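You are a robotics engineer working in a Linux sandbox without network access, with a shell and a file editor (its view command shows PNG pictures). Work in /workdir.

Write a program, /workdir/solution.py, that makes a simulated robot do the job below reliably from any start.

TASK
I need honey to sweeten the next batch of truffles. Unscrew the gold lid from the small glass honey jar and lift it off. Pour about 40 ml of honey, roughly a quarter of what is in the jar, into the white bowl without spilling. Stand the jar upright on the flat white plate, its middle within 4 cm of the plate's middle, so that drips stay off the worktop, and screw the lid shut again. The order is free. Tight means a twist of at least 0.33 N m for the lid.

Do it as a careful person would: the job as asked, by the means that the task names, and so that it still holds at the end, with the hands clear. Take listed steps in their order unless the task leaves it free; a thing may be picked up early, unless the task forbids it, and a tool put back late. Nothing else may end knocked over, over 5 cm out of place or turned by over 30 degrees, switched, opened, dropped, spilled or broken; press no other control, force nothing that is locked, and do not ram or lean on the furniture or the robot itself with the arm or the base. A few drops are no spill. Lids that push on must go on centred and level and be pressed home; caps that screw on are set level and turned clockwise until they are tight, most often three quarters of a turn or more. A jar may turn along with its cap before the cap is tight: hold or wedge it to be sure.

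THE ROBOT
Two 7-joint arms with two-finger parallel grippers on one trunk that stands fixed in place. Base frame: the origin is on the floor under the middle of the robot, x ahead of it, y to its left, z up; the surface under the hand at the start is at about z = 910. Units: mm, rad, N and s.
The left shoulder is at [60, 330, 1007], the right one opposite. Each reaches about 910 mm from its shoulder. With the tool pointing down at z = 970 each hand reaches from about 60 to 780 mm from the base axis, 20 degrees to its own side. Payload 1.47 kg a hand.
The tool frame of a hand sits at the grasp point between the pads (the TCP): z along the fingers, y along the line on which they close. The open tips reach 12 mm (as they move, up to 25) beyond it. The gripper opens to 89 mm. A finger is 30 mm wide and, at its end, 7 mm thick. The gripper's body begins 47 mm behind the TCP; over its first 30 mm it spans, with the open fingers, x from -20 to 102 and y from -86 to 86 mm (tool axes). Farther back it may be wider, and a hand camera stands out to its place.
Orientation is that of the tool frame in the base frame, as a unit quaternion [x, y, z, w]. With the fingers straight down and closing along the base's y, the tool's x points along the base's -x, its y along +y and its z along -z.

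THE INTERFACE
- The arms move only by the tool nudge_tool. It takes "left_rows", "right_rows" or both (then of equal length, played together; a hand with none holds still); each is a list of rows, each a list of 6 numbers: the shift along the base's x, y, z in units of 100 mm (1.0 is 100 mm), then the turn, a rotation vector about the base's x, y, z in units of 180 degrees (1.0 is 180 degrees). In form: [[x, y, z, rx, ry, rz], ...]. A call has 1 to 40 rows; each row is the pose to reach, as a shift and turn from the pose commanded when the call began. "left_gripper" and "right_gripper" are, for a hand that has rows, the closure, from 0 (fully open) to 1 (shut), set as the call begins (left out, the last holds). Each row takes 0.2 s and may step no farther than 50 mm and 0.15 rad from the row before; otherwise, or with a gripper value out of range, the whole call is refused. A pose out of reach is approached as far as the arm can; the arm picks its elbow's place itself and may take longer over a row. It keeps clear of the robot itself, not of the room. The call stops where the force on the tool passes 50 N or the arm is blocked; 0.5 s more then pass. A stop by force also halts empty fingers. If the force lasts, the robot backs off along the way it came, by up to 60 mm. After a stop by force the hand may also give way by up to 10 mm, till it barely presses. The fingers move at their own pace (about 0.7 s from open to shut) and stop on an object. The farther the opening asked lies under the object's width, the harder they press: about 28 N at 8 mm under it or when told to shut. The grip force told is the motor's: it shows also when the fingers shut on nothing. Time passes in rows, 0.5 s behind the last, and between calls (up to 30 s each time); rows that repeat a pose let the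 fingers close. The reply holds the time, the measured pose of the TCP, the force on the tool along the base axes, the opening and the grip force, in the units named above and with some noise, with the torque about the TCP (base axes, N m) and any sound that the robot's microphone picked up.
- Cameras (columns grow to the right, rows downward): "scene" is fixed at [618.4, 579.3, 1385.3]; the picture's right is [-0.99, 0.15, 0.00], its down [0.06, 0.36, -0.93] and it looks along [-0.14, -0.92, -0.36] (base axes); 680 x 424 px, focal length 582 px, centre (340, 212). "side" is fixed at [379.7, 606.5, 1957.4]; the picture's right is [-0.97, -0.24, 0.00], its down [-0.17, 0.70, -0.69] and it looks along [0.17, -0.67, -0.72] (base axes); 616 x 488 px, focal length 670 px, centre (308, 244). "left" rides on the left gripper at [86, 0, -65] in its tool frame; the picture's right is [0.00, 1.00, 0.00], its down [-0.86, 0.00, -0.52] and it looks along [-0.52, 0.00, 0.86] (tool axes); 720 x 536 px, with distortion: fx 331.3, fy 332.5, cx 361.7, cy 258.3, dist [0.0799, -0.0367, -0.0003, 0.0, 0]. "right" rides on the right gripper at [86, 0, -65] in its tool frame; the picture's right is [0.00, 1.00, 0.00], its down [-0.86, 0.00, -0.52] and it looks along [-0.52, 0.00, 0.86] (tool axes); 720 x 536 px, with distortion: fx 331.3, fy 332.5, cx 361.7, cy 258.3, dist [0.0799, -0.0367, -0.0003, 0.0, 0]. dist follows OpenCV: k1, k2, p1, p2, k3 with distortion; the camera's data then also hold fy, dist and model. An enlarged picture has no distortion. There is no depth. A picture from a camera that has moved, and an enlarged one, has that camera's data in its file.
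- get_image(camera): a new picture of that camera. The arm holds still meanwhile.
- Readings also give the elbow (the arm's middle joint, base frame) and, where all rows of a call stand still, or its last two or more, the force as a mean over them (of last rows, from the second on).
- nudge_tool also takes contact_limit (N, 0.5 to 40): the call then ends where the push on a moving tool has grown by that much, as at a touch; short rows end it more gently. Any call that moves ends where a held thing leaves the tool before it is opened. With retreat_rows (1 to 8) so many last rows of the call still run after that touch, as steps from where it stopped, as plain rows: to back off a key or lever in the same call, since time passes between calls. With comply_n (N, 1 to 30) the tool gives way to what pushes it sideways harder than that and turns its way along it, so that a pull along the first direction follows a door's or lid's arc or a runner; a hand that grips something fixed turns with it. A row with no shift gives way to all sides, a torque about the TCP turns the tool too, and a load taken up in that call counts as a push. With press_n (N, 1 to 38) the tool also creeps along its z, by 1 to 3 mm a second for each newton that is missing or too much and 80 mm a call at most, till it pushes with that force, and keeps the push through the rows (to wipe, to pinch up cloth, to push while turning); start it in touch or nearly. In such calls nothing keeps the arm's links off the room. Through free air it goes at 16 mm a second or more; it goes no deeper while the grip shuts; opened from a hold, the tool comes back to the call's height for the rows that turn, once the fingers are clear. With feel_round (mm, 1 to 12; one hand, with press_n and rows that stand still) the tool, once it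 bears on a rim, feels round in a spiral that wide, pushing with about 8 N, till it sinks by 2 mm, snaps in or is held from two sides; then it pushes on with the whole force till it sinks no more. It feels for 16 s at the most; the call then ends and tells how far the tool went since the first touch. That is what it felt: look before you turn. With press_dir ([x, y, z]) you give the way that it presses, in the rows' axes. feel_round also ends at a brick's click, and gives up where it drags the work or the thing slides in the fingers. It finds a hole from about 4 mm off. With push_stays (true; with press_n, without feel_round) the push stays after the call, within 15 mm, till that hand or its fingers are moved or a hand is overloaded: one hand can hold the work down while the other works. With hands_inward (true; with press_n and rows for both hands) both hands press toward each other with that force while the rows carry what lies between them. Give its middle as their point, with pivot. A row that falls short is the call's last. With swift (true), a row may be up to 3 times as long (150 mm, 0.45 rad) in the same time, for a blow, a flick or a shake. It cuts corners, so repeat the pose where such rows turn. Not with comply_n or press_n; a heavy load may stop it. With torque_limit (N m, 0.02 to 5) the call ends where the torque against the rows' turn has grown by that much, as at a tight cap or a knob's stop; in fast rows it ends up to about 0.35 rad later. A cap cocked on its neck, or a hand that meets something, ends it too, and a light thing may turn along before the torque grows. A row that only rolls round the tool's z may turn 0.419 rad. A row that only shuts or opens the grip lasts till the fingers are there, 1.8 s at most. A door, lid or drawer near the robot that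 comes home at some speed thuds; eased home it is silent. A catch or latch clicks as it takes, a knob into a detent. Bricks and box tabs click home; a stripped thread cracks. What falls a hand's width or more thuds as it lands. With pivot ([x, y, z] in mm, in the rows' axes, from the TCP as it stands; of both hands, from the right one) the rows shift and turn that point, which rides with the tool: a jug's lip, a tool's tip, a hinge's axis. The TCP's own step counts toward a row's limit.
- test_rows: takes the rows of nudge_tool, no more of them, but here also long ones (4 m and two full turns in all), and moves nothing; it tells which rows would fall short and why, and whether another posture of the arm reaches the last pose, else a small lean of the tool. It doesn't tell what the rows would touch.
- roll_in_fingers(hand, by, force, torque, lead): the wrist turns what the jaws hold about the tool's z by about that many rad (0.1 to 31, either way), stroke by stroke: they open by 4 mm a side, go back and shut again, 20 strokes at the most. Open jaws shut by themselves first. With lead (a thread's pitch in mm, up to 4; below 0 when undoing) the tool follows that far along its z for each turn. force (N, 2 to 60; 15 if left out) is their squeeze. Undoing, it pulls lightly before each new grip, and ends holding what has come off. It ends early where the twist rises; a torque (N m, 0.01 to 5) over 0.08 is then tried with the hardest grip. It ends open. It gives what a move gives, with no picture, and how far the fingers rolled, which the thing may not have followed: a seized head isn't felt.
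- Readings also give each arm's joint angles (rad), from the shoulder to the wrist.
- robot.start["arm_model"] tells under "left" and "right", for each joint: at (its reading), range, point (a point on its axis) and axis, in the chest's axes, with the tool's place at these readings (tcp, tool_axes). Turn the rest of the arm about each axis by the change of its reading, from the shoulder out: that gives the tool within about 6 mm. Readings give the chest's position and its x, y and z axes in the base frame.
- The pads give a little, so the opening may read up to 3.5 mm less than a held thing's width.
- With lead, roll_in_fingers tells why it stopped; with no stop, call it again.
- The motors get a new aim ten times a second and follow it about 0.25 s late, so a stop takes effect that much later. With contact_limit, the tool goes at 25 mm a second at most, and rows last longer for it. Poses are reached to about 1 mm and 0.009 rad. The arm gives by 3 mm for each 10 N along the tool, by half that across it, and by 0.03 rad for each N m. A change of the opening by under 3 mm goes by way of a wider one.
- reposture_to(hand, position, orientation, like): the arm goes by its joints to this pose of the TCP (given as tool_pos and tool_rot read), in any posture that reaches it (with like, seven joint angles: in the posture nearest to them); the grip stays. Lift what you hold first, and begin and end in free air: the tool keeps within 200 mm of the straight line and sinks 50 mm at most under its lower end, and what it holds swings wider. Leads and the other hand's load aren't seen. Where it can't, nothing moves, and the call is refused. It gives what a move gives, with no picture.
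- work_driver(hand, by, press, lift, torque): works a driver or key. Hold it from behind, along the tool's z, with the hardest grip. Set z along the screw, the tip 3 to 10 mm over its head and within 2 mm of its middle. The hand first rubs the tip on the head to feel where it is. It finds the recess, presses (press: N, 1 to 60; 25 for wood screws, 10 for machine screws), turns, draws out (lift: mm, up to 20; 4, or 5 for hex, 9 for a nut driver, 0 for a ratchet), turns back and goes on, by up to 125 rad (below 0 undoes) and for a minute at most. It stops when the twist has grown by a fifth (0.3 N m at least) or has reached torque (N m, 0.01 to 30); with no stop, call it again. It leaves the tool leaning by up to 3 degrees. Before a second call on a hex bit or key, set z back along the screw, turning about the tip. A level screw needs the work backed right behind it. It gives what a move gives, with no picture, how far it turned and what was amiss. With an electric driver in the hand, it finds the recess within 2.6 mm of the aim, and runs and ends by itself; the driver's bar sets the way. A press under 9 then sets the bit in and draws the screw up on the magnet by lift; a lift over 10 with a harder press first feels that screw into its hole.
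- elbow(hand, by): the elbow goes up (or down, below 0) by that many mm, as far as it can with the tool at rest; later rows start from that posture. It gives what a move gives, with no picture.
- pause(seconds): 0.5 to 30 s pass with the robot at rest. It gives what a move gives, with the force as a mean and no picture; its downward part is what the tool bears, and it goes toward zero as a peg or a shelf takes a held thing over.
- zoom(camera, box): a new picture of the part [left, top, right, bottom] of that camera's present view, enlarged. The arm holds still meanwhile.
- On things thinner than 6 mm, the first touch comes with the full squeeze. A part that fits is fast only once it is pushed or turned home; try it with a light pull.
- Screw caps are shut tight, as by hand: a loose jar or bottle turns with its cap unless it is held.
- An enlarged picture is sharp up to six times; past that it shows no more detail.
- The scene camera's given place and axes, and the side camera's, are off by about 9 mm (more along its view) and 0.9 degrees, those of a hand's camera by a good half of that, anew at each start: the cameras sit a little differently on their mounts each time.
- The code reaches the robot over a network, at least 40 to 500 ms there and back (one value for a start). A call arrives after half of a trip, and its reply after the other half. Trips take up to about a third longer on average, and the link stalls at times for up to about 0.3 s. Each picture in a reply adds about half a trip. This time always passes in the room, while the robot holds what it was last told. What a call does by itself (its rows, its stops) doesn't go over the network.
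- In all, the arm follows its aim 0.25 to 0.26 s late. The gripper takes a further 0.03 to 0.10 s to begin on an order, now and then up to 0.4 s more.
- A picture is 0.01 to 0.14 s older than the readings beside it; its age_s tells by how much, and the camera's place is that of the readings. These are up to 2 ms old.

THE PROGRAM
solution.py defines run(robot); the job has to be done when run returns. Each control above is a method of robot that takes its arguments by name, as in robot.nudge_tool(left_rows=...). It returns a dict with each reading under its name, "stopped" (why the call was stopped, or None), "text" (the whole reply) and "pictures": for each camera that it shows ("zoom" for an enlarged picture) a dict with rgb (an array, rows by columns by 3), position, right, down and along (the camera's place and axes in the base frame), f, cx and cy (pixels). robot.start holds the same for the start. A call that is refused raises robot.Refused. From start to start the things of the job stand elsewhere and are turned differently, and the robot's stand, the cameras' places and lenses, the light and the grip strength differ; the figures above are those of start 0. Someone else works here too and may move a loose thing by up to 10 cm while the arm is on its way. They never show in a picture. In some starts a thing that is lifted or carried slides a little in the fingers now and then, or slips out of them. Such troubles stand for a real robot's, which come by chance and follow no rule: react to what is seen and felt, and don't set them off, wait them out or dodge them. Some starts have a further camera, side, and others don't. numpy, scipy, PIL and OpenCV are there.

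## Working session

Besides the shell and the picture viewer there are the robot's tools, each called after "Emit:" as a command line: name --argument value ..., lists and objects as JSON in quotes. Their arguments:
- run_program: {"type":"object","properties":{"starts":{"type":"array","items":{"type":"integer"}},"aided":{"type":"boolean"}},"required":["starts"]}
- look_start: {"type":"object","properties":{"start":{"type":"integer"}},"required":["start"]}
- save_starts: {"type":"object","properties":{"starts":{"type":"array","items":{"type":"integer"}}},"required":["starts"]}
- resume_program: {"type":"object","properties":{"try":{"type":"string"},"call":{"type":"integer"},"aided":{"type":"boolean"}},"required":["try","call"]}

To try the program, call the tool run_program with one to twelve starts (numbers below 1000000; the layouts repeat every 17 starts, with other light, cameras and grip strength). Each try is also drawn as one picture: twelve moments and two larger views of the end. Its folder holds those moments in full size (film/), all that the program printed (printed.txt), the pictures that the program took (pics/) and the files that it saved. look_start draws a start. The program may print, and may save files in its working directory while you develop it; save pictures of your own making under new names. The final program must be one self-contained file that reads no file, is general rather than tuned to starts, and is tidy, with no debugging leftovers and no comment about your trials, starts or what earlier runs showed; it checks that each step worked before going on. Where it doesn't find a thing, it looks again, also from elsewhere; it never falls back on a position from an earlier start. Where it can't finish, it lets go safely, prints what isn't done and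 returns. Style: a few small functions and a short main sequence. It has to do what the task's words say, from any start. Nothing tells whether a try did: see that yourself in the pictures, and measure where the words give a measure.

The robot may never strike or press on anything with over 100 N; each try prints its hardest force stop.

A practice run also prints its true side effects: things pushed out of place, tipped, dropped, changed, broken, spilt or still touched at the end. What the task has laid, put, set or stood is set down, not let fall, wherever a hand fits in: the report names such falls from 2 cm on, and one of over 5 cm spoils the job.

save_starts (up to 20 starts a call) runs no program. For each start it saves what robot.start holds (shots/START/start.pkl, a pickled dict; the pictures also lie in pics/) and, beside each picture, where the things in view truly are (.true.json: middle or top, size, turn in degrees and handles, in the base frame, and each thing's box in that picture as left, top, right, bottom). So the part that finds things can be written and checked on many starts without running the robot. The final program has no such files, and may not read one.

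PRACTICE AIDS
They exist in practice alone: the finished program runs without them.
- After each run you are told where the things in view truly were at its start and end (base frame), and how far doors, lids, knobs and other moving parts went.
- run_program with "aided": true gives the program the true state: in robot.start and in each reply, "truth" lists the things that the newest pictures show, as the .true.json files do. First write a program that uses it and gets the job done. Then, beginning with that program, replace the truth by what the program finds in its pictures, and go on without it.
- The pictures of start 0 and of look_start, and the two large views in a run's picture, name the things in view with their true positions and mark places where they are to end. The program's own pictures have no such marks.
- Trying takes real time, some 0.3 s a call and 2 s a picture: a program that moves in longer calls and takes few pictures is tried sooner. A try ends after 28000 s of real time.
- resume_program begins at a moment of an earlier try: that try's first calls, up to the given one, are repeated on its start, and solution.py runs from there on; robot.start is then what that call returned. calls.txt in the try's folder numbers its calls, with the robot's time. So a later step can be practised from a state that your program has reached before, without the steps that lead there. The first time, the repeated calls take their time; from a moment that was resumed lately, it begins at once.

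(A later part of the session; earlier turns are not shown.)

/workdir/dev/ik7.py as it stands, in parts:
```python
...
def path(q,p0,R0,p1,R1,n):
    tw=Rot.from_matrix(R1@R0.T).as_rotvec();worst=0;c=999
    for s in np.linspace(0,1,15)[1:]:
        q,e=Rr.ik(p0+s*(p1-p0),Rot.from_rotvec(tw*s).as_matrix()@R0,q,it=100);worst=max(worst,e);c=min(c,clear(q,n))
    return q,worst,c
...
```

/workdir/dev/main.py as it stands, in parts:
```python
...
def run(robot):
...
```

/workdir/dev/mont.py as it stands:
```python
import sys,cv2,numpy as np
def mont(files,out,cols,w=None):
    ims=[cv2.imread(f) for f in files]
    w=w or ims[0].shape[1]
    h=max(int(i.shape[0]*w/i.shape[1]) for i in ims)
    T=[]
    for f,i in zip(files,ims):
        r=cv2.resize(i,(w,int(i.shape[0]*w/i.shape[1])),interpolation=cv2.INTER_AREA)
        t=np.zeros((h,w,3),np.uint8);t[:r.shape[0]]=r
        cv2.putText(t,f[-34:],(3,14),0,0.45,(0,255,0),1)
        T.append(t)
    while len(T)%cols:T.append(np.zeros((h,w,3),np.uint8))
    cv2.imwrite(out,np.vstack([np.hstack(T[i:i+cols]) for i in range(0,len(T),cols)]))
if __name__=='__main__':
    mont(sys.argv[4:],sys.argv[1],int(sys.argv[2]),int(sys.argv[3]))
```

Emit:
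run_program --starts '[102,103,104,107,109,111,114,116,117,118,115,106]'

```text
start 102: the program ran to its end; ended at 313 s after 116 calls; force stops 0; side effects: none; picture: runs/030_start102/film.png
truly, at the start (base frame, mm): honey jar middle [549.0, -85.0, 958.0], turned 98.0 degrees; cereal bowl middle [729.0, -58.0, 944.0], turned -101.0 degrees; side plate top [621.0, -382.0, 916.0], turned 32.0 degrees; lid middle [549.0, -85.0, 1002.0], turned 98.0 degrees; food processor dial middle [148.0, -529.0, 981.0], turned to 0.0 degrees (shut 0.0, open 60.0); side plate middle [621.0, -382.0, 920.0], turned 32.0 degrees
truly, at the end (base frame, mm): honey jar middle [620.0, -382.0, 964.0], turned 68.0 degrees; cereal bowl middle [729.0, -58.0, 944.0], turned -101.0 degrees; side plate top [621.0, -382.0, 916.0], turned 32.0 degrees; lid middle [620.0, -382.0, 1009.0], turned 140.0 degrees; spark button middle [485.0, 299.0, 920.0], slid to -0.0 (shut 0.0, open 3.0); front right hob knob middle [487.0, 363.0, 927.0], turned to 0.0 degrees (shut 0.0, open 160.0); pan support middle [715.0, 302.0, 934.0], turned -90.0 degrees; side plate middle [621.0, -382.0, 920.0], turned 32.0 degrees; back right hob knob middle [487.0, 419.0, 927.0], turned to 0.0 degrees (shut 0.0, open 160.0); large burner cap middle [815.0, 294.0, 938.0], turned -90.0 degrees; back left hob knob middle [487.0, 475.0, 927.0], turned to 0.0 degrees (shut 0.0, open 160.0); orange middle [780.0, 418.0, 1007.0], turned 30.0 degrees; orange middle [738.0, 477.0, 1004.0], turned -44.0 degrees; oven timer dial middle [406.0, 345.0, 781.0], turned to 0.0 degrees (shut 0.0, open 270.0); food processor dial middle [148.0, -529.0, 981.0], turned to 0.0 degrees (shut 0.0, open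 60.0); green apple middle [791.0, 496.0, 1050.0], turned -65.0 degrees
truly, parts that move: food processor dial turns from 0 (shut) to 60 (open) degrees: 0 at the start, 0 to 0 on the way, 0 at the end; spark button slides from 0 (shut) to 3 (open) mm: -0 at the start, -0 to -0 on the way, -0 at the end; front right hob knob turns from 0 (shut) to 160 (open) degrees: 0 at the start, 0 to 0 on the way, 0 at the end; back right hob knob turns from 0 (shut) to 160 (open) degrees: 0 at the start, 0 to 0 on the way, 0 at the end; back left hob knob turns from 0 (shut) to 160 (open) degrees: 0 at the start, 0 to 0 on the way, 0 at the end; oven timer dial turns from 0 (shut) to 270 (open) degrees: 0 at the start, 0 to 0 on the way, 0 at the end; front left hob knob turns from 0 (shut) to 160 (open) degrees: 0 at the start, 0 to 0 on the way, 0 at the end
Poured about 42 ml of honey

start 103: the program ran to its end; ended at 312 s after 117 calls; force stops 0; side effects: none; picture: runs/030_start103/film.png
truly, at the start (base frame, mm): honey jar middle [466.0, -222.0, 958.0], turned 89.0 degrees; cereal bowl middle [694.0, -143.0, 944.0], turned -170.0 degrees; side plate top [576.0, -410.0, 916.0], turned -165.0 degrees; lid middle [466.0, -222.0, 1002.0], turned 89.0 degrees; food processor dial middle [148.0, -529.0, 981.0], turned to 0.0 degrees (shut 0.0, open 60.0); drive spindle middle [148.0, -694.0, 1077.0], turned to -0.0 degrees (shut 0.0, open 360.0); side plate middle [576.0, -410.0, 920.0], turned -165.0 degrees; food processor base middle [148.0, -666.0, 982.0], turned 180.0 degrees; spark button middle [485.0, 299.0, 920.0], slid to -0.0 (shut 0.0, open 3.0); small burner cap middle [615.0, 294.0, 938.0], turned -90.0 degrees; front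 right hob knob middle [487.0, 363.0, 927.0], turned to 0.0 degrees (shut 0.0, open 160.0)
truly, at the end (base frame, mm): honey jar middle [578.0, -411.0, 964.0], turned 64.0 degrees; cereal bowl middle [694.0, -143.0, 944.0], turned -170.0 degrees; side plate top [576.0, -410.0, 916.0], turned -165.0 degrees; lid middle [578.0, -411.0, 1009.0], turned 124.0 degrees; small burner cap middle [615.0, 294.0, 938.0], turned -90.0 degrees; front right hob knob middle [487.0, 363.0, 927.0], turned to 0.0 degrees (shut 0.0, open 160.0); pan support middle [715.0, 302.0, 934.0], turned -90.0 degrees; side plate middle [576.0, -410.0, 920.0], turned -165.0 degrees; back right hob knob middle [487.0, 419.0, 927.0], turned to 0.0 degrees (shut 0.0, open 160.0); orange middle [738.0, 477.0, 1004.0], turned -44.0 degrees; food processor dial middle [148.0, -529.0, 981.0], turned to 0.0 degrees (shut 0.0, open 60.0); green apple middle [791.0, 496.0, 1050.0], turned -65.0 degrees
truly, parts that move: food processor dial turns from 0 (shut) to 60 (open) degrees: 0 at the start, 0 to 0 on the way, 0 at the end; drive spindle turns from 0 (shut) to 360 (open) degrees: -0 at the start, -0 to -0 on the way, -0 at the end; spark button slides from 0 (shut) to 3 (open) mm: -0 at the start, -0 to -0 on the way, -0 at the end; front right hob knob turns from 0 (shut) to 160 (open) degrees: 0 at the start, 0 to 0 on the way, 0 at the end; back right hob knob turns from 0 (shut) to 160 (open) degrees: 0 at the start, 0 to 0 on the way, 0 at the end; oven timer dial turns from 0 (shut) to 270 (open) degrees: 0 at the start, 0 to 0 on the way, 0 at the end; back left hob knob turns from 0 (shut) to 160 (open) degrees: 0 at the start, 0 to 0 on the way, 0 at the end
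Poured about 44 ml of honey

start 104: the program ran to its end; ended at 292 s after 115 calls; force stops 0; side effects: none; picture: runs/030_start104/film.png
truly, at the start (base frame, mm): honey jar middle [402.0, -87.0, 958.0], turned -39.0 degrees; cereal bowl middle [399.0, 53.0, 944.0], turned 91.0 degrees; side plate top [723.0, -168.0, 916.0], turned -70.0 degrees; lid middle [402.0, -87.0, 1002.0], turned -39.0 degrees; spark button middle [435.0, 299.0, 920.0], slid to -0.0 (shut 0.0, open 3.0); small burner cap middle [565.0, 294.0, 938.0], turned -90.0 degrees; front right hob knob middle [437.0, 363.0, 927.0], turned to 0.0 degrees (shut 0.0, open 160.0); back right hob knob middle [437.0, 419.0, 927.0], turned to 0.0 degrees (shut 0.0, open 160.0); pan support middle [665.0, 302.0, 934.0], turned -90.0 degrees
truly, at the end (base frame, mm): honey jar middle [726.0, -170.0, 964.0], turned -63.0 degrees; cereal bowl middle [399.0, 53.0, 944.0], turned 91.0 degrees; side plate top [723.0, -168.0, 916.0], turned -70.0 degrees; small burner cap middle [565.0, 294.0, 938.0], turned -90.0 degrees; lid middle [726.0, -170.0, 1009.0], turned -5.0 degrees; pan support middle [665.0, 302.0, 934.0], turned -90.0 degrees; side plate middle [723.0, -168.0, 920.0], turned -70.0 degrees; large burner cap middle [765.0, 294.0, 938.0], turned -90.0 degrees; orange middle [730.0, 418.0, 1007.0], turned 30.0 degrees; orange middle [688.0, 477.0, 1004.0], turned -44.0 degrees; wire masher middle [875.0, -378.0, 1328.0], turned -90.0 degrees; green apple middle [741.0, 496.0, 1050.0], turned -65.0 degrees; butternut squash middle [837.0, 449.0, 1067.0], turned -26.0 degrees; orange middle [797.0, 443.0, 996.0], turned 51.0 degrees; bunch of spotted bananas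 middle [823.0, -489.0, 1072.0], turned -108.0 degrees; oven timer dial middle [356.0, 345.0, 781.0], turned to 0.0 degrees (shut 0.0, open 270.0)
truly, parts that move: spark button slides from 0 (shut) to 3 (open) mm: -0 at the start, -0 to -0 on the way, -0 at the end; front right hob knob turns from 0 (shut) to 160 (open) degrees: 0 at the start, 0 to 0 on the way, 0 at the end; back right hob knob turns from 0 (shut) to 160 (open) degrees: 0 at the start, 0 to 0 on the way, 0 at the end; back left hob knob turns from 0 (shut) to 160 (open) degrees: 0 at the start, 0 to 0 on the way, 0 at the end; oven timer dial turns from 0 (shut) to 270 (open) degrees: 0 at the start, 0 to 0 on the way, 0 at the end
Poured about 39 ml of honey

start 107: the program ran to its end; ended at 299 s after 113 calls; force stops 0; side effects: none; picture: runs/030_start107/film.png
truly, at the start (base frame, mm): honey jar middle [458.0, -223.0, 958.0], turned 81.0 degrees; cereal bowl middle [617.0, -114.0, 944.0], turned 112.0 degrees; side plate top [540.0, -480.0, 916.0], turned -90.0 degrees; lid middle [458.0, -223.0, 1002.0], turned 81.0 degrees; side plate middle [540.0, -480.0, 920.0], turned -90.0 degrees; food processor dial middle [148.0, -529.0, 981.0], turned to 0.0 degrees (shut 0.0, open 60.0); drive spindle middle [148.0, -694.0, 1077.0], turned to -0.0 degrees (shut 0.0, open 360.0); food processor base middle [148.0, -666.0, 982.0], turned 180.0 degrees; spark button middle [485.0, 299.0, 920.0], slid to -0.0 (shut 0.0, open 3.0)
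truly, at the end (base frame, mm): honey jar middle [544.0, -479.0, 964.0], turned 49.0 degrees; cereal bowl middle [617.0, -114.0, 944.0], turned 112.0 degrees; side plate top [540.0, -480.0, 916.0], turned -90.0 degrees; lid middle [544.0, -479.0, 1009.0], turned 108.0 degrees; side plate middle [540.0, -480.0, 920.0], turned -90.0 degrees; food processor dial middle [148.0, -529.0, 981.0], turned to 0.0 degrees (shut 0.0, open 60.0); drive spindle middle [148.0, -694.0, 1077.0], turned to -0.0 degrees (shut 0.0, open 360.0); food processor base middle [148.0, -666.0, 982.0], turned 180.0 degrees
truly, parts that move: food processor dial turns from 0 (shut) to 60 (open) degrees: 0 at the start, 0 to 0 on the way, 0 at the end; drive spindle turns from 0 (shut) to 360 (open) degrees: -0 at the start, -0 to -0 on the way, -0 at the end; spark button slides from 0 (shut) to 3 (open) mm: -0 at the start, -0 to -0 on the way, -0 at the end; front right hob knob turns from 0 (shut) to 160 (open) degrees: 0 at the start, 0 to 0 on the way, 0 at the end; back right hob knob turns from 0 (shut) to 160 (open) degrees: 0 at the start, 0 to 0 on the way, 0 at the end; oven timer dial turns from 0 (shut) to 270 (open) degrees: 0 at the start, 0 to 0 on the way, 0 at the end; hazelnut jar clip turns from 0 (shut) to 100 (open) degrees: 0 at the start, 0 to 0 on the way, 0 at the end
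Poured about 46 ml of honey

start 109: the program ran to its end; ended at 363 s after 121 calls; force stops 0; side effects: none; picture: runs/030_start109/film.png
truly, at the start (base frame, mm): honey jar middle [335.0, -434.0, 958.0], turned -105.0 degrees; cereal bowl middle [626.0, -335.0, 944.0], turned -116.0 degrees; side plate top [440.0, -592.0, 916.0], turned -90.0 degrees; lid middle [335.0, -434.0, 1002.0], turned -105.0 degrees; small burner cap middle [515.0, 194.0, 938.0], turned -90.0 degrees; spark button middle [385.0, 199.0, 920.0], slid to -0.0 (shut 0.0, open 3.0); pan support middle [615.0, 202.0, 934.0], turned -90.0 degrees; side plate middle [440.0, -592.0, 920.0], turned -90.0 degrees; front right hob knob middle [387.0, 263.0, 927.0], turned to 0.0 degrees (shut 0.0, open 160.0); large burner cap middle [715.0, 194.0, 938.0], turned -90.0 degrees; food processor dial middle [48.0, -629.0, 981.0], turned to 0.0 degrees (shut 0.0, open 60.0); orange middle [680.0, 319.0, 1007.0], turned 30.0 degrees; back right hob knob middle [387.0, 319.0, 927.0], turned to 0.0 degrees (shut 0.0, open 160.0)
truly, at the end (base frame, mm): honey jar middle [441.0, -592.0, 964.0], turned -113.0 degrees; cereal bowl middle [626.0, -335.0, 944.0], turned -116.0 degrees; side plate top [440.0, -592.0, 916.0], turned -90.0 degrees; small burner cap middle [515.0, 194.0, 938.0], turned -90.0 degrees; pan support middle [615.0, 202.0, 934.0], turned -90.0 degrees; lid middle [441.0, -592.0, 1009.0], turned -56.0 degrees; orange middle [680.0, 319.0, 1007.0], turned 30.0 degrees; front right hob knob middle [387.0, 263.0, 927.0], turned to 0.0 degrees (shut 0.0, open 160.0); large burner cap middle [715.0, 194.0, 938.0], turned -90.0 degrees; orange middle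 [638.0, 377.0, 1004.0], turned -44.0 degrees; back right hob knob middle [387.0, 319.0, 927.0], turned to 0.0 degrees (shut 0.0, open 160.0); green apple middle [691.0, 396.0, 1050.0], turned -65.0 degrees; butternut squash middle [787.0, 349.0, 1067.0], turned -26.0 degrees; orange middle [747.0, 343.0, 996.0], turned 51.0 degrees; back left hob knob middle [387.0, 375.0, 927.0], turned to 0.0 degrees (shut 0.0, open 160.0); green apple middle [707.0, 395.0, 991.0], turned -94.0 degrees
truly, parts that move: spark button slides from 0 (shut) to 3 (open) mm: -0 at the start, -0 to -0 on the way, -0 at the end; front right hob knob turns from 0 (shut) to 160 (open) degrees: 0 at the start, 0 to 0 on the way, 0 at the end; food processor dial turns from 0 (shut) to 60 (open) degrees: 0 at the start, 0 to 0 on the way, 0 at the end; back right hob knob turns from 0 (shut) to 160 (open) degrees: 0 at the start, 0 to 0 on the way, 0 at the end; back left hob knob turns from 0 (shut) to 160 (open) degrees: 0 at the start, 0 to 0 on the way, 0 at the end; walnut jar lid turns from 0 (shut) to 150 (open) degrees: -0 at the start, -0 to -0 on the way, -0 at the end; raisin jar lid turns from 0 (shut) to 150 (open) degrees: -0 at the start, -0 to -0 on the way, -0 at the end
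Poured about 39 ml of honey

start 111: the program ran to its end; ended at 315 s after 115 calls; force stops 0; side effects: none; picture: runs/030_start111/film.png
truly, at the start (base frame, mm): honey jar middle [703.0, -160.0, 958.0], turned -143.0 degrees; cereal bowl middle [524.0, -163.0, 944.0], turned 175.0 degrees; side plate top [495.0, -429.0, 916.0], turned 30.0 degrees; lid middle [703.0, -160.0, 1002.0], turned -143.0 degrees; spark button middle [485.0, 299.0, 920.0], slid to -0.0 (shut 0.0, open 3.0); food processor dial middle [148.0, -529.0, 981.0], turned to 0.0 degrees (shut 0.0, open 60.0); small burner cap middle [615.0, 294.0, 938.0], turned -90.0 degrees; side plate middle [495.0, -429.0, 920.0], turned 30.0 degrees
truly, at the end (base frame, mm): honey jar middle [497.0, -425.0, 964.0], turned -179.0 degrees; cereal bowl middle [524.0, -163.0, 944.0], turned 175.0 degrees; side plate top [495.0, -429.0, 916.0], turned 30.0 degrees; lid middle [497.0, -425.0, 1009.0], turned -128.0 degrees; pan support middle [715.0, 302.0, 934.0], turned -90.0 degrees; side plate middle [495.0, -429.0, 920.0], turned 30.0 degrees; food processor dial middle [148.0, -529.0, 981.0], turned to 0.0 degrees (shut 0.0, open 60.0); drive spindle middle [148.0, -694.0, 1077.0], turned to -0.0 degrees (shut 0.0, open 360.0)
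truly, parts that move: spark button slides from 0 (shut) to 3 (open) mm: -0 at the start, -0 to -0 on the way, -0 at the end; food processor dial turns from 0 (shut) to 60 (open) degrees: 0 at the start, 0 to 0 on the way, 0 at the end; front right hob knob turns from 0 (shut) to 160 (open) degrees: 0 at the start, 0 to 0 on the way, 0 at the end; back right hob knob turns from 0 (shut) to 160 (open) degrees: 0 at the start, 0 to 0 on the way, 0 at the end; oven timer dial turns from 0 (shut) to 270 (open) degrees: 0 at the start, 0 to 0 on the way, 0 at the end; drive spindle turns from 0 (shut) to 360 (open) degrees: -0 at the start, -0 to -0 on the way, -0 at the end
Poured about 39 ml of honey

start 114: the program ran to its end; ended at 303 s after 117 calls; force stops 0; side effects: none; picture: runs/030_start114/film.png
truly, at the start (base frame, mm): honey jar middle [447.0, -173.0, 958.0], turned 10.0 degrees; cereal bowl middle [754.0, -77.0, 944.0], turned -14.0 degrees; side plate top [469.0, -379.0, 916.0], turned -81.0 degrees; lid middle [447.0, -173.0, 1002.0], turned 10.0 degrees; side plate middle [469.0, -379.0, 920.0], turned -81.0 degrees; spark button middle [435.0, 299.0, 920.0], slid to -0.0 (shut 0.0, open 3.0); food processor dial middle [98.0, -529.0, 981.0], turned to 0.0 degrees (shut 0.0, open 60.0); small burner cap middle [565.0, 294.0, 938.0], turned -90.0 degrees; front right hob knob middle [437.0, 363.0, 927.0], turned to 0.0 degrees (shut 0.0, open 160.0)
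truly, at the end (base frame, mm): honey jar middle [467.0, -376.0, 964.0], turned -22.0 degrees; cereal bowl middle [754.0, -77.0, 944.0], turned -14.0 degrees; side plate top [469.0, -379.0, 916.0], turned -81.0 degrees; lid middle [467.0, -376.0, 1009.0], turned 50.0 degrees; pan support middle [665.0, 302.0, 934.0], turned -90.0 degrees; side plate middle [469.0, -379.0, 920.0], turned -81.0 degrees; food processor dial middle [98.0, -529.0, 981.0], turned to 0.0 degrees (shut 0.0, open 60.0)
truly, parts that move: spark button slides from 0 (shut) to 3 (open) mm: -0 at the start, -0 to -0 on the way, -0 at the end; food processor dial turns from 0 (shut) to 60 (open) degrees: 0 at the start, 0 to 0 on the way, 0 at the end; front right hob knob turns from 0 (shut) to 160 (open) degrees: 0 at the start, 0 to 0 on the way, 0 at the end; back right hob knob turns from 0 (shut) to 160 (open) degrees: 0 at the start, 0 to 0 on the way, 0 at the end; back left hob knob turns from 0 (shut) to 160 (open) degrees: 0 at the start, 0 to 0 on the way, 0 at the end
Poured about 43 ml of honey

start 116: the program ran to its end; ended at 302 s after 122 calls; force stops 0; side effects: none; picture: runs/030_start116/film.png
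truly, at the start (base frame, mm): honey jar middle [443.0, -270.0, 958.0], turned 35.0 degrees; cereal bowl middle [578.0, -52.0, 944.0], turned -15.0 degrees; side plate top [540.0, -458.0, 916.0], turned -90.0 degrees; lid middle [443.0, -270.0, 1002.0], turned 35.0 degrees; food processor dial middle [148.0, -529.0, 981.0], turned to 0.0 degrees (shut 0.0, open 60.0); side plate middle [540.0, -458.0, 920.0], turned -90.0 degrees; drive spindle middle [148.0, -694.0, 1077.0], turned to -0.0 degrees (shut 0.0, open 360.0); food processor base middle [148.0, -666.0, 982.0], turned 180.0 degrees
truly, at the end (base frame, mm): honey jar middle [543.0, -458.0, 964.0], turned -4.0 degrees; cereal bowl middle [578.0, -52.0, 944.0], turned -15.0 degrees; side plate top [540.0, -458.0, 916.0], turned -90.0 degrees; lid middle [543.0, -458.0, 1009.0], turned 62.0 degrees; pan support middle [715.0, 302.0, 934.0], turned -90.0 degrees; side plate middle [540.0, -458.0, 920.0], turned -90.0 degrees; food processor dial middle [148.0, -529.0, 981.0], turned to 0.0 degrees (shut 0.0, open 60.0); drive spindle middle [148.0, -694.0, 1077.0], turned to -0.0 degrees (shut 0.0, open 360.0)
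truly, parts that move: food processor dial turns from 0 (shut) to 60 (open) degrees: 0 at the start, 0 to 0 on the way, 0 at the end; drive spindle turns from 0 (shut) to 360 (open) degrees: -0 at the start, -0 to -0 on the way, -0 at the end; spark button slides from 0 (shut) to 3 (open) mm: -0 at the start, -0 to -0 on the way, -0 at the end; front right hob knob turns from 0 (shut) to 160 (open) degrees: 0 at the start, 0 to 0 on the way, 0 at the end; back right hob knob turns from 0 (shut) to 160 (open) degrees: 0 at the start, 0 to 0 on the way, 0 at the end; oven timer dial turns from 0 (shut) to 270 (open) degrees: 0 at the start, 0 to 0 on the way, 0 at the end
Poured about 38 ml of honey

start 117: the program ran to its end; ended at 291 s after 111 calls; force stops 0; side effects: none; picture: runs/030_start117/film.png
truly, at the start (base frame, mm): honey jar middle [725.0, -85.0, 958.0], turned 54.0 degrees; cereal bowl middle [477.0, -50.0, 944.0], turned 132.0 degrees; side plate top [583.0, -388.0, 916.0], turned 11.0 degrees; lid middle [725.0, -85.0, 1002.0], turned 54.0 degrees; small burner cap middle [615.0, 294.0, 938.0], turned -90.0 degrees; spark button middle [485.0, 299.0, 920.0], slid to -0.0 (shut 0.0, open 3.0); pan support middle [715.0, 302.0, 934.0], turned -90.0 degrees; front right hob knob middle [487.0, 363.0, 927.0], turned to 0.0 degrees (shut 0.0, open 160.0); back right hob knob middle [487.0, 419.0, 927.0], turned to 0.0 degrees (shut 0.0, open 160.0)
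truly, at the end (base frame, mm): honey jar middle [583.0, -389.0, 964.0], turned 14.0 degrees; cereal bowl middle [477.0, -50.0, 944.0], turned 132.0 degrees; side plate top [583.0, -388.0, 916.0], turned 11.0 degrees; lid middle [583.0, -389.0, 1009.0], turned 73.0 degrees; pan support middle [715.0, 302.0, 934.0], turned -90.0 degrees; side plate middle [583.0, -388.0, 920.0], turned 11.0 degrees; large burner cap middle [815.0, 294.0, 938.0], turned -90.0 degrees; food processor dial middle [148.0, -529.0, 981.0], turned to 0.0 degrees (shut 0.0, open 60.0)
truly, parts that move: spark button slides from 0 (shut) to 3 (open) mm: -0 at the start, -0 to -0 on the way, -0 at the end; front right hob knob turns from 0 (shut) to 160 (open) degrees: 0 at the start, 0 to 0 on the way, 0 at the end; back right hob knob turns from 0 (shut) to 160 (open) degrees: 0 at the start, 0 to 0 on the way, 0 at the end; oven timer dial turns from 0 (shut) to 270 (open) degrees: 0 at the start, 0 to 0 on the way, 0 at the end; food processor dial turns from 0 (shut) to 60 (open) degrees: 0 at the start, 0 to 0 on the way, 0 at the end
Poured about 42 ml of honey

start 118: the program ran to its end; ended at 328 s after 116 calls; force stops 0; side effects: none; picture: runs/030_start118/film.png
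truly, at the start (base frame, mm): honey jar middle [690.0, -237.0, 958.0], turned -60.0 degrees; cereal bowl middle [682.0, -45.0, 944.0], turned 160.0 degrees; side plate top [445.0, -353.0, 916.0], turned 81.0 degrees; side plate middle [445.0, -353.0, 920.0], turned 81.0 degrees; spark button middle [435.0, 299.0, 920.0], slid to -0.0 (shut 0.0, open 3.0); small burner cap middle [565.0, 294.0, 938.0], turned -90.0 degrees; front right hob knob middle [437.0, 363.0, 927.0], turned to 0.0 degrees (shut 0.0, open 160.0); lid middle [690.0, -237.0, 1002.0], turned -60.0 degrees; food processor dial middle [98.0, -529.0, 981.0], turned to 0.0 degrees (shut 0.0, open 60.0)
truly, at the end (base frame, mm): honey jar middle [450.0, -355.0, 964.0], turned -79.0 degrees; cereal bowl middle [682.0, -45.0, 944.0], turned 160.0 degrees; side plate top [445.0, -353.0, 916.0], turned 81.0 degrees; lid middle [450.0, -355.0, 1009.0], turned -10.0 degrees; small burner cap middle [565.0, 294.0, 938.0], turned -90.0 degrees; spark button middle [435.0, 299.0, 920.0], slid to -0.0 (shut 0.0, open 3.0); pan support middle [665.0, 302.0, 934.0], turned -90.0 degrees; front right hob knob middle [437.0, 363.0, 927.0], turned to 0.0 degrees (shut 0.0, open 160.0); side plate middle [445.0, -353.0, 920.0], turned 81.0 degrees; large burner cap middle [765.0, 294.0, 938.0], turned -90.0 degrees; back right hob knob middle [437.0, 419.0, 927.0], turned to 0.0 degrees (shut 0.0, open 160.0); orange middle [730.0, 419.0, 1007.0], turned 30.0 degrees; orange middle [688.0, 477.0, 1004.0], turned -44.0 degrees; back left hob knob middle [437.0, 475.0, 927.0], turned to 0.0 degrees (shut 0.0, open 160.0); green apple middle [741.0, 496.0, 1050.0], turned -65.0 degrees; butternut squash middle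 [837.0, 449.0, 1067.0], turned -26.0 degrees
truly, parts that move: spark button slides from 0 (shut) to 3 (open) mm: -0 at the start, -0 to -0 on the way, -0 at the end; front right hob knob turns from 0 (shut) to 160 (open) degrees: 0 at the start, 0 to 0 on the way, 0 at the end; food processor dial turns from 0 (shut) to 60 (open) degrees: 0 at the start, 0 to 0 on the way, 0 at the end; back right hob knob turns from 0 (shut) to 160 (open) degrees: 0 at the start, 0 to 0 on the way, 0 at the end; back left hob knob turns from 0 (shut) to 160 (open) degrees: 0 at the start, 0 to 0 on the way, 0 at the end
Poured about 36 ml of honey

start 115: the program ran to its end; ended at 343 s after 121 calls; force stops 0; side effects: none; picture: runs/030_start115/film.png
truly, at the start (base frame, mm): honey jar middle [647.0, -144.0, 958.0], turned 28.0 degrees; cereal bowl middle [486.0, 33.0, 944.0], turned 118.0 degrees; side plate top [536.0, -353.0, 916.0], turned -119.0 degrees; lid middle [647.0, -144.0, 1002.0], turned 28.0 degrees; small burner cap middle [565.0, 294.0, 938.0], turned -90.0 degrees; spark button middle [435.0, 299.0, 920.0], slid to -0.0 (shut 0.0, open 3.0); side plate middle [536.0, -353.0, 920.0], turned -119.0 degrees; pan support middle [665.0, 302.0, 934.0], turned -90.0 degrees
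truly, at the end (base frame, mm): honey jar middle [536.0, -353.0, 964.0], turned 11.0 degrees; cereal bowl middle [486.0, 33.0, 944.0], turned 118.0 degrees; side plate top [536.0, -353.0, 916.0], turned -119.0 degrees; lid middle [536.0, -353.0, 1009.0], turned 73.0 degrees; side plate middle [536.0, -353.0, 920.0], turned -119.0 degrees
truly, parts that move: spark button slides from 0 (shut) to 3 (open) mm: -0 at the start, -0 to -0 on the way, -0 at the end; front right hob knob turns from 0 (shut) to 160 (open) degrees: 0 at the start, 0 to 0 on the way, 0 at the end; back right hob knob turns from 0 (shut) to 160 (open) degrees: 0 at the start, 0 to 0 on the way, 0 at the end; food processor dial turns from 0 (shut) to 60 (open) degrees: 0 at the start, 0 to 0 on the way, 0 at the end
Poured about 43 ml of honey

start 106: the program ran to its end; ended at 336 s after 116 calls; force stops 0; side effects: none; picture: runs/030_start106/film.png
truly, at the start (base frame, mm): honey jar middle [660.0, -301.0, 958.0], turned -33.0 degrees; cereal bowl middle [516.0, -8.0, 944.0], turned 164.0 degrees; side plate top [440.0, -487.0, 916.0], turned -90.0 degrees; lid middle [660.0, -301.0, 1002.0], turned -33.0 degrees; food processor dial middle [48.0, -529.0, 981.0], turned to 0.0 degrees (shut 0.0, open 60.0); small burner cap middle [515.0, 294.0, 938.0], turned -90.0 degrees
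truly, at the end (base frame, mm): honey jar middle [438.0, -489.0, 964.0], turned -68.0 degrees; cereal bowl middle [516.0, -8.0, 944.0], turned 164.0 degrees; side plate top [440.0, -487.0, 916.0], turned -90.0 degrees; lid middle [438.0, -489.0, 1009.0], turned -18.0 degrees; pan support middle [615.0, 302.0, 934.0], turned -90.0 degrees; side plate middle [440.0, -487.0, 920.0], turned -90.0 degrees; back right hob knob middle [387.0, 419.0, 927.0], turned to 0.0 degrees (shut 0.0, open 160.0); back left hob knob middle [387.0, 475.0, 927.0], turned to 0.0 degrees (shut 0.0, open 160.0); glass fruit bowl middle [710.0, 488.0, 985.0], turned -90.0 degrees; food processor dial middle [48.0, -529.0, 981.0], turned to 0.0 degrees (shut 0.0, open 60.0); bunch of spotted bananas middle [773.0, -489.0, 1072.0], turned -108.0 degrees; drive spindle middle [48.0, -694.0, 1077.0], turned to -0.0 degrees (shut 0.0, open 360.0)
truly, parts that move: food processor dial turns from 0 (shut) to 60 (open) degrees: 0 at the start, 0 to 0 on the way, 0 at the end; back right hob knob turns from 0 (shut) to 160 (open) degrees: 0 at the start, 0 to 0 on the way, 0 at the end; back left hob knob turns from 0 (shut) to 160 (open) degrees: 0 at the start, 0 to 0 on the way, 0 at the end; spark button slides from 0 (shut) to 3 (open) mm: -0 at the start, -0 to -0 on the way, -0 at the end; front right hob knob turns from 0 (shut) to 160 (open) degrees: 0 at the start, 0 to 0 on the way, 0 at the end; drive spindle turns from 0 (shut) to 360 (open) degrees: -0 at the start, -0 to -0 on the way, -0 at the end; hazelnut jar clip turns from 0 (shut) to 100 (open) degrees: 0 at the start, 0 to 0 on the way, 0 at the end; raisin jar lid turns from 0 (shut) to 150 (open) degrees: -0 at the start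, -0 to -0 on the way, -0 at the end
Poured about 45 ml of honey
```

```bash
cd /workdir; cmp solution.py dev/main.py && echo same; ls -d runs/030*; for d in runs/030_start*; do cmp -s $d/solution.py solution.py && echo -n "$d same-version: "; cat $d/printed.txt; done; ls runs/030_start109/pics | tr '\n' ' '; ls runs/030_start109/film
```

```text
same
runs/030_start102
runs/030_start103
runs/030_start104
runs/030_start106
runs/030_start107
runs/030_start109
runs/030_start111
runs/030_start114
runs/030_start115
runs/030_start116
runs/030_start117
runs/030_start118
runs/030_start102 same-version: Poured about 42 ml of honey
runs/030_start103 same-version: Poured about 44 ml of honey
runs/030_start104 same-version: Poured about 39 ml of honey
runs/030_start106 same-version: Poured about 45 ml of honey
runs/030_start107 same-version: Poured about 46 ml of honey
runs/030_start109 same-version: Poured about 39 ml of honey
runs/030_start111 same-version: Poured about 39 ml of honey
runs/030_start114 same-version: Poured about 43 ml of honey
runs/030_start115 same-version: Poured about 43 ml of honey
runs/030_start116 same-version: Poured about 38 ml of honey
runs/030_start117 same-version: Poured about 42 ml of honey
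runs/030_start118 same-version: Poured about 36 ml of honey
000_left.json 000_left.png 000_right.json 000_right.png 000_scene.json 000_scene.png 000_side.json 000_side.png 006_right.json 006_right.png 008_right.json 008_right.png 010_right.json 010_right.png 013_right.json 013_right.png 016_right.json 016_right.png 018_right.json 018_right.png 023_right.json 023_right.png 025_right.json 025_right.png 028_right.json 028_right.png 034_right.json 034_right.png 042_right.json 042_right.png 047_right.json 047_right.png 048_left.json 048_left.png 049_left.json 049_left.png 055_right.json 055_right.png 064_right.json 064_right.png 067_right.json 067_right.png 071_right.json 071_right.png 074_right.json 074_right.png 078_right.json 078_right.png 081_right.json 081_right.png 085_right.json 085_right.png 098_left.json 098_left.png 099_right.json 099_right.png 101_right.json 101_right.png 108_right.json 108_right.png 110_right.json 110_right.png 115_right.json 115_right.png 116_left.json 116_left.png 120_right.json 120_right.png 128_right.json 128_right.png 137_right.json 137_right.png 143_right.json 143_right.png 145_right.json 145_right.png 00_0s.png
01_12s.png
02_30s.png
03_55s.png
04_71s.png
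05_99s.png
06_152s.png
07_173s.png
08_235s.png
09_274s.png
10_330s.png
11_363s.png
```

View /workdir/runs/030_start114/film.png

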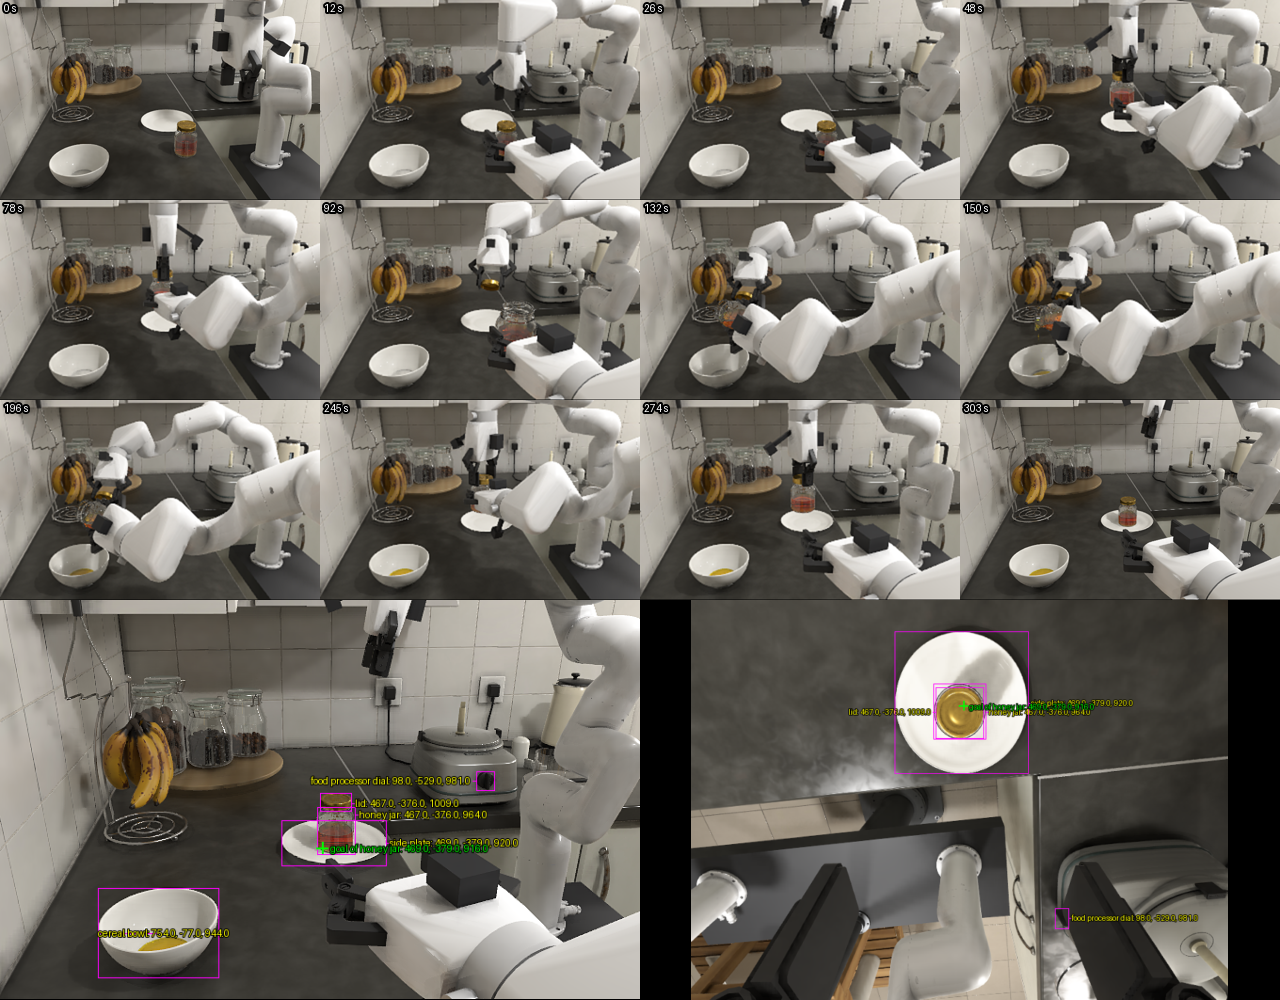

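```bash
cd /workdir; python dev/mont.py /tmp/m.png 3 560 $(for d in runs/030_start*; do ls $d/film/11_*; done); for d in runs/030_start*; do echo -n "${d#runs/030_} "; awk '{c=$4; k=(c=="nudge_tool")?"n":(c=="get_image")?"I":(c=="pause")?"p":(c=="roll_in_fingers")?" ROLL ":(c=="reposture_to")?"r":"?"; printf "%s",k}' $d/calls.txt; echo; done; echo; for d in runs/029_start74 runs/029_start78 runs/029_start72; do echo -n "${d#runs/029_}  "; awk '{c=$4; k=(c=="nudge_tool")?"n":(c=="get_image")?"I":(c=="pause")?"p":(c=="roll_in_fingers")?" ROLL ":(c=="reposture_to")?"r":"?"; printf "%s",k}' $d/calls.txt; echo; done
```

```text
start102 rrnInInInInInInnnInInInnnnInnnnIn ROLL IIInnnInnnnnpInpInpInpInpInpInpInpnpnnnnnnnInIInInnII ROLL nIn ROLL nnnnInnnnnnnnnInnnnInInn
start103 rrnInInInInInInInnnInInInnnnInnnnnIn ROLL IIInnnInnnnnpInpInpInpInpInpInpInpnpnnnnnnnIInInnnnII ROLL nIn ROLL nnnnInnnnnnnInnnnInInn
start104 rrnInInInInInInnnInInInnnnInnnnIn ROLL IIInnnInnnnnpInpInpInpInpInpInpInpnpnnnnnnIInInnIInII ROLL nIn ROLL nnnnInnnnnnnnInnnnInInn
start106 rrnInInInInInInnnInInnInnnnInnnnnIn ROLL IIInnnInnnnnpInpInpInpInpInpInpInpnpnnnnnnIInInnnnnII ROLL nIn ROLL nnnnInnnnnnnInnnnInInn
start107 rrnInInInInInInnnInInInnnnInnnnIn ROLL IIInnnInnnnnpInpInpInpInpInpInpInpnpnnnnnnIInInnnnII ROLL nIn ROLL nnnnInnnnnnnInnnnInInn
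start109 rrnInInInInInInnnInInInnnnInnnnnIn ROLL IIInnnInnnnnpInpInpInpInpInpInpInpnpnnnnnnIInInnnnnInInnnII ROLL nIn ROLL nnnnInnnnnnnInnnnInInn
start111 rrnInInInInInInnnInInInnnnInnnnIn ROLL IIInnnInnnnnpInpInpInpInpInpInpInpnpnnnnnnIInInnnIInII ROLL nIn ROLL nnnnInnnnnnnInnnnInInn
start114 rrnInInInInInInnnInInInnnnInnnnIn ROLL IIInnnInnnnnpInpInpInpInpInpInpInpnpnnnnnnInIInInnnIInII ROLL nIn ROLL nnnnInnnnnnnInnnnInInn
start115 rrnInInInInInInnnInInInnnnnInInInnnnInnnnIn ROLL IIInnnInnnnnpInpInpInpInpInpInpInpnpnnnnnnIInInnII ROLL nIn ROLL nnnnInnnnnnnInnnnInInn
start116 rrnInInInInInInnnInInInnnnInnnnnIn ROLL IIInnnInnnnnnnpInpInpInpInpInpInpInpnpnnnnnnnIInInnnIInII ROLL nInn ROLL nnnnInnnnnnnnnInnnnInInn
start117 rrnInInInInInInnnInInInnnnInnnnIn ROLL IIInnnInnnnnpInpInpInpInpInpInpInpnpnnnnnnIInInnII ROLL nIn ROLL nnnnInnnnnnnInnnnInInn
start118 rrnInInInInInInnnInnInInnnnInnnnnIn ROLL IIInnnInnnnnpInpInpInpInpInpInpInpnpnnnnnnIInInnnnnII ROLL nIn ROLL nnnnInnnnnnnInnnnInInn

start74  rrnInInInInInInnnInInInnnnInnnnIn ROLL IIInnnInnnnnpInpInpInpInpInpInpInpnpnnnnnnIInInnII ROLL nIn ROLL nnnnInnnnnnnInnnnInInn
start78  rrnInInInInInInnnInInInnnnnnInInInnnnInnnnIn ROLL IIInnnInnnnnpInpInpInpInpInpInpInpnpnnnnnnIInInnII ROLL nIn ROLL nnnnInnnnnnnInnnnInInn
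start72  rrnInInInInInInnnInInInnnnInnnnnIn ROLL IIInnnInnnnnpInpInpInpInpInpInpInpnpnnnnnnIInInnnnIInII ROLL nIn ROLL nnnnInnnnnnnnInnnnInInn
```

View /tmp/m.png

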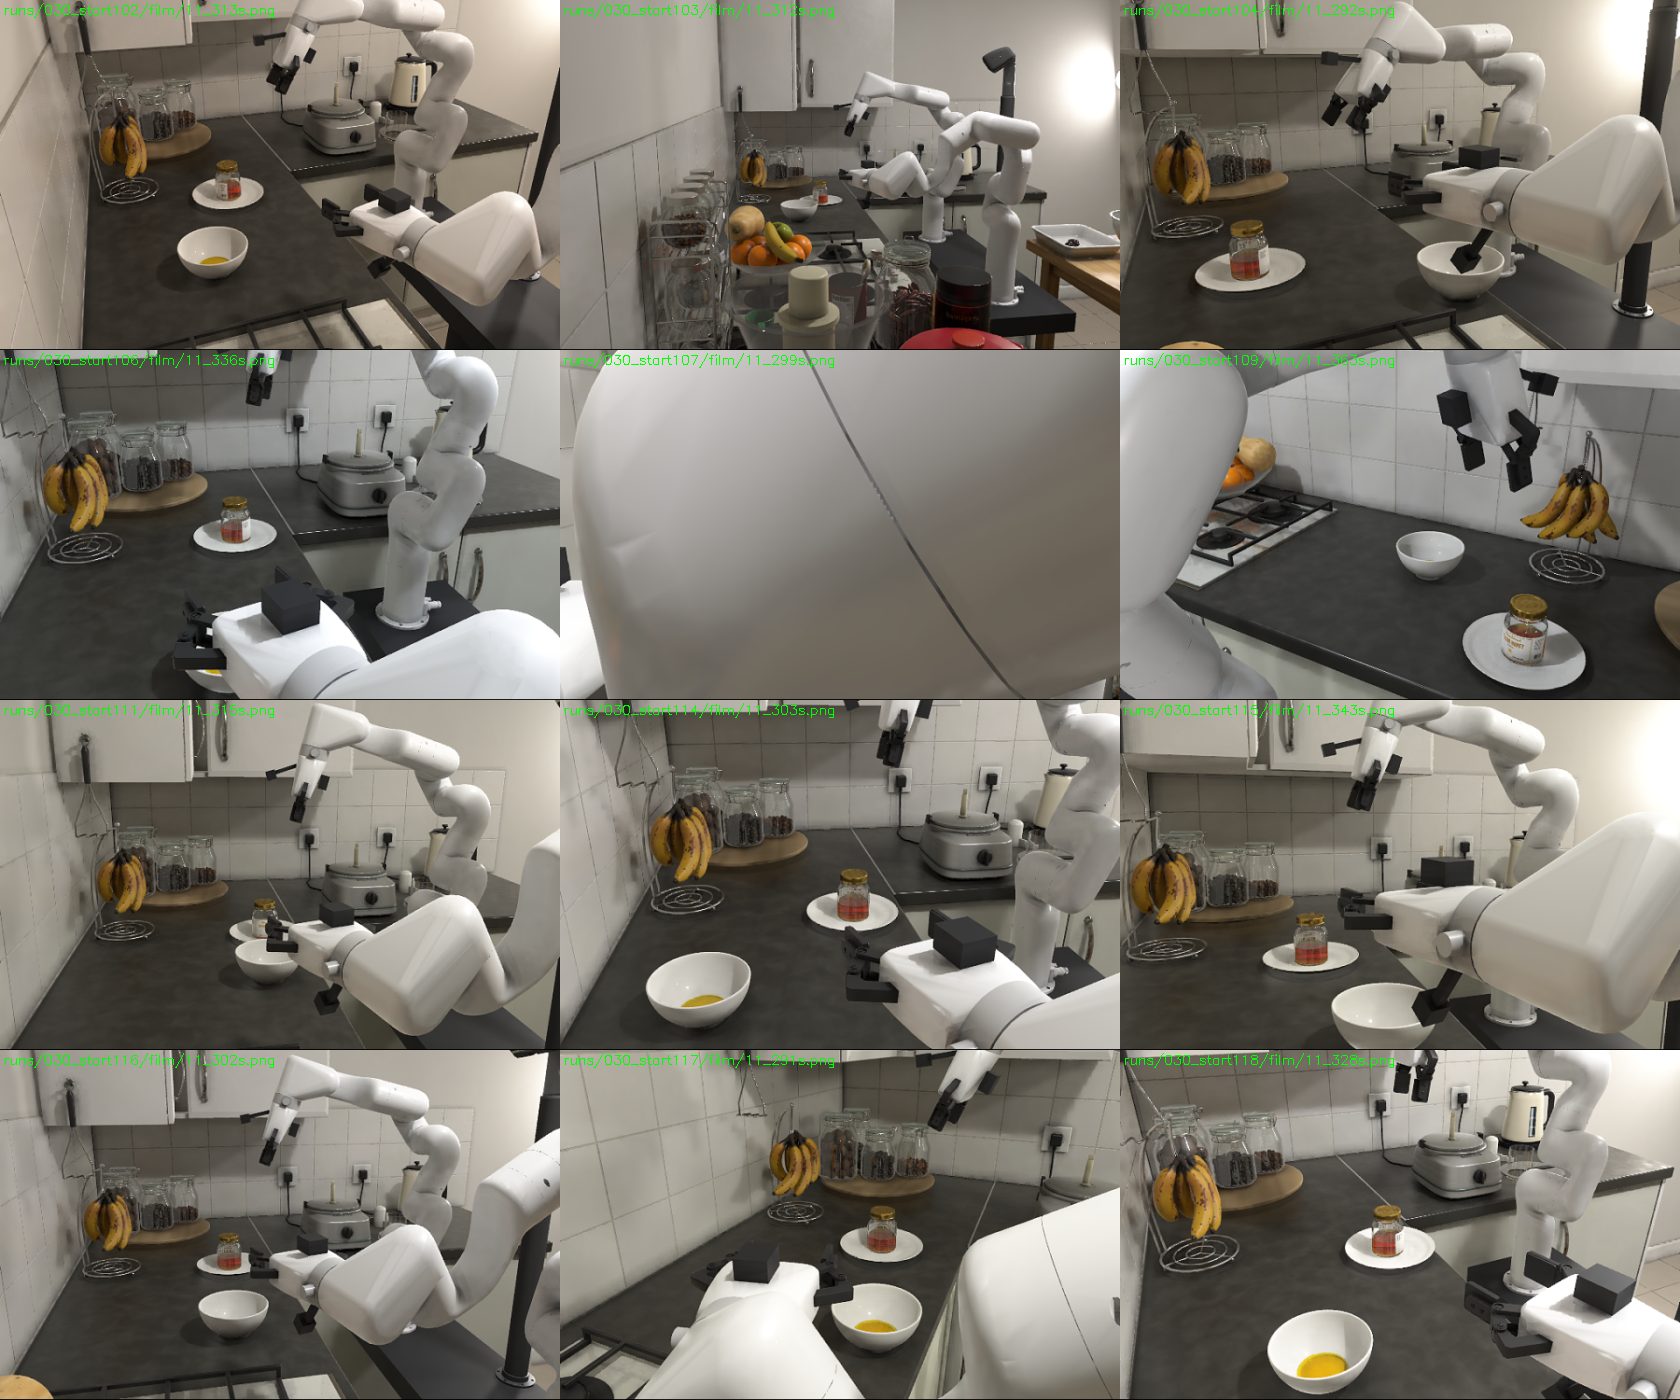

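```bash
cd /workdir; python - <<'E'
import glob,subprocess,os
fs=[]
for d in sorted(glob.glob('runs/030_start*')):
    calls=[l.split()[3] for l in open(d+'/calls.txt')]
    pics=sorted(f for f in glob.glob(d+'/pics/*.png') if not os.path.basename(f).startswith('000'))
    idx=[i for i,c in enumerate(calls) if c=='get_image']
    assert len(idx)==len(pics)
    last=max(k for k,i in enumerate(idx) if calls[i-1]=='pause')
    fs.append(pics[last])
    if d.endswith('115'): p115=pics[7:14]
    if d.endswith('107'): p107=pics[-1]
subprocess.run(['python','dev/mont.py','/tmp/m.png','4','420']+fs)
subprocess.run(['python','dev/mont.py','/tmp/m2.png','4','420']+p115+[p107])
E
sed -n 21,34p runs/030_start115/calls.txt | tr '\n' ';'
```

```text
21 40.5 s nudge_tool;22 40.9 s get_image;23 43.3 s nudge_tool;24 46.0 s nudge_tool;25 47.6 s nudge_tool;26 49.3 s nudge_tool;27 51.2 s nudge_tool;28 51.7 s get_image;29 54.1 s nudge_tool;30 54.5 s get_image;31 57.8 s nudge_tool;32 58.2 s get_image;33 60.6 s nudge_tool;34 62.5 s nudge_tool;
```

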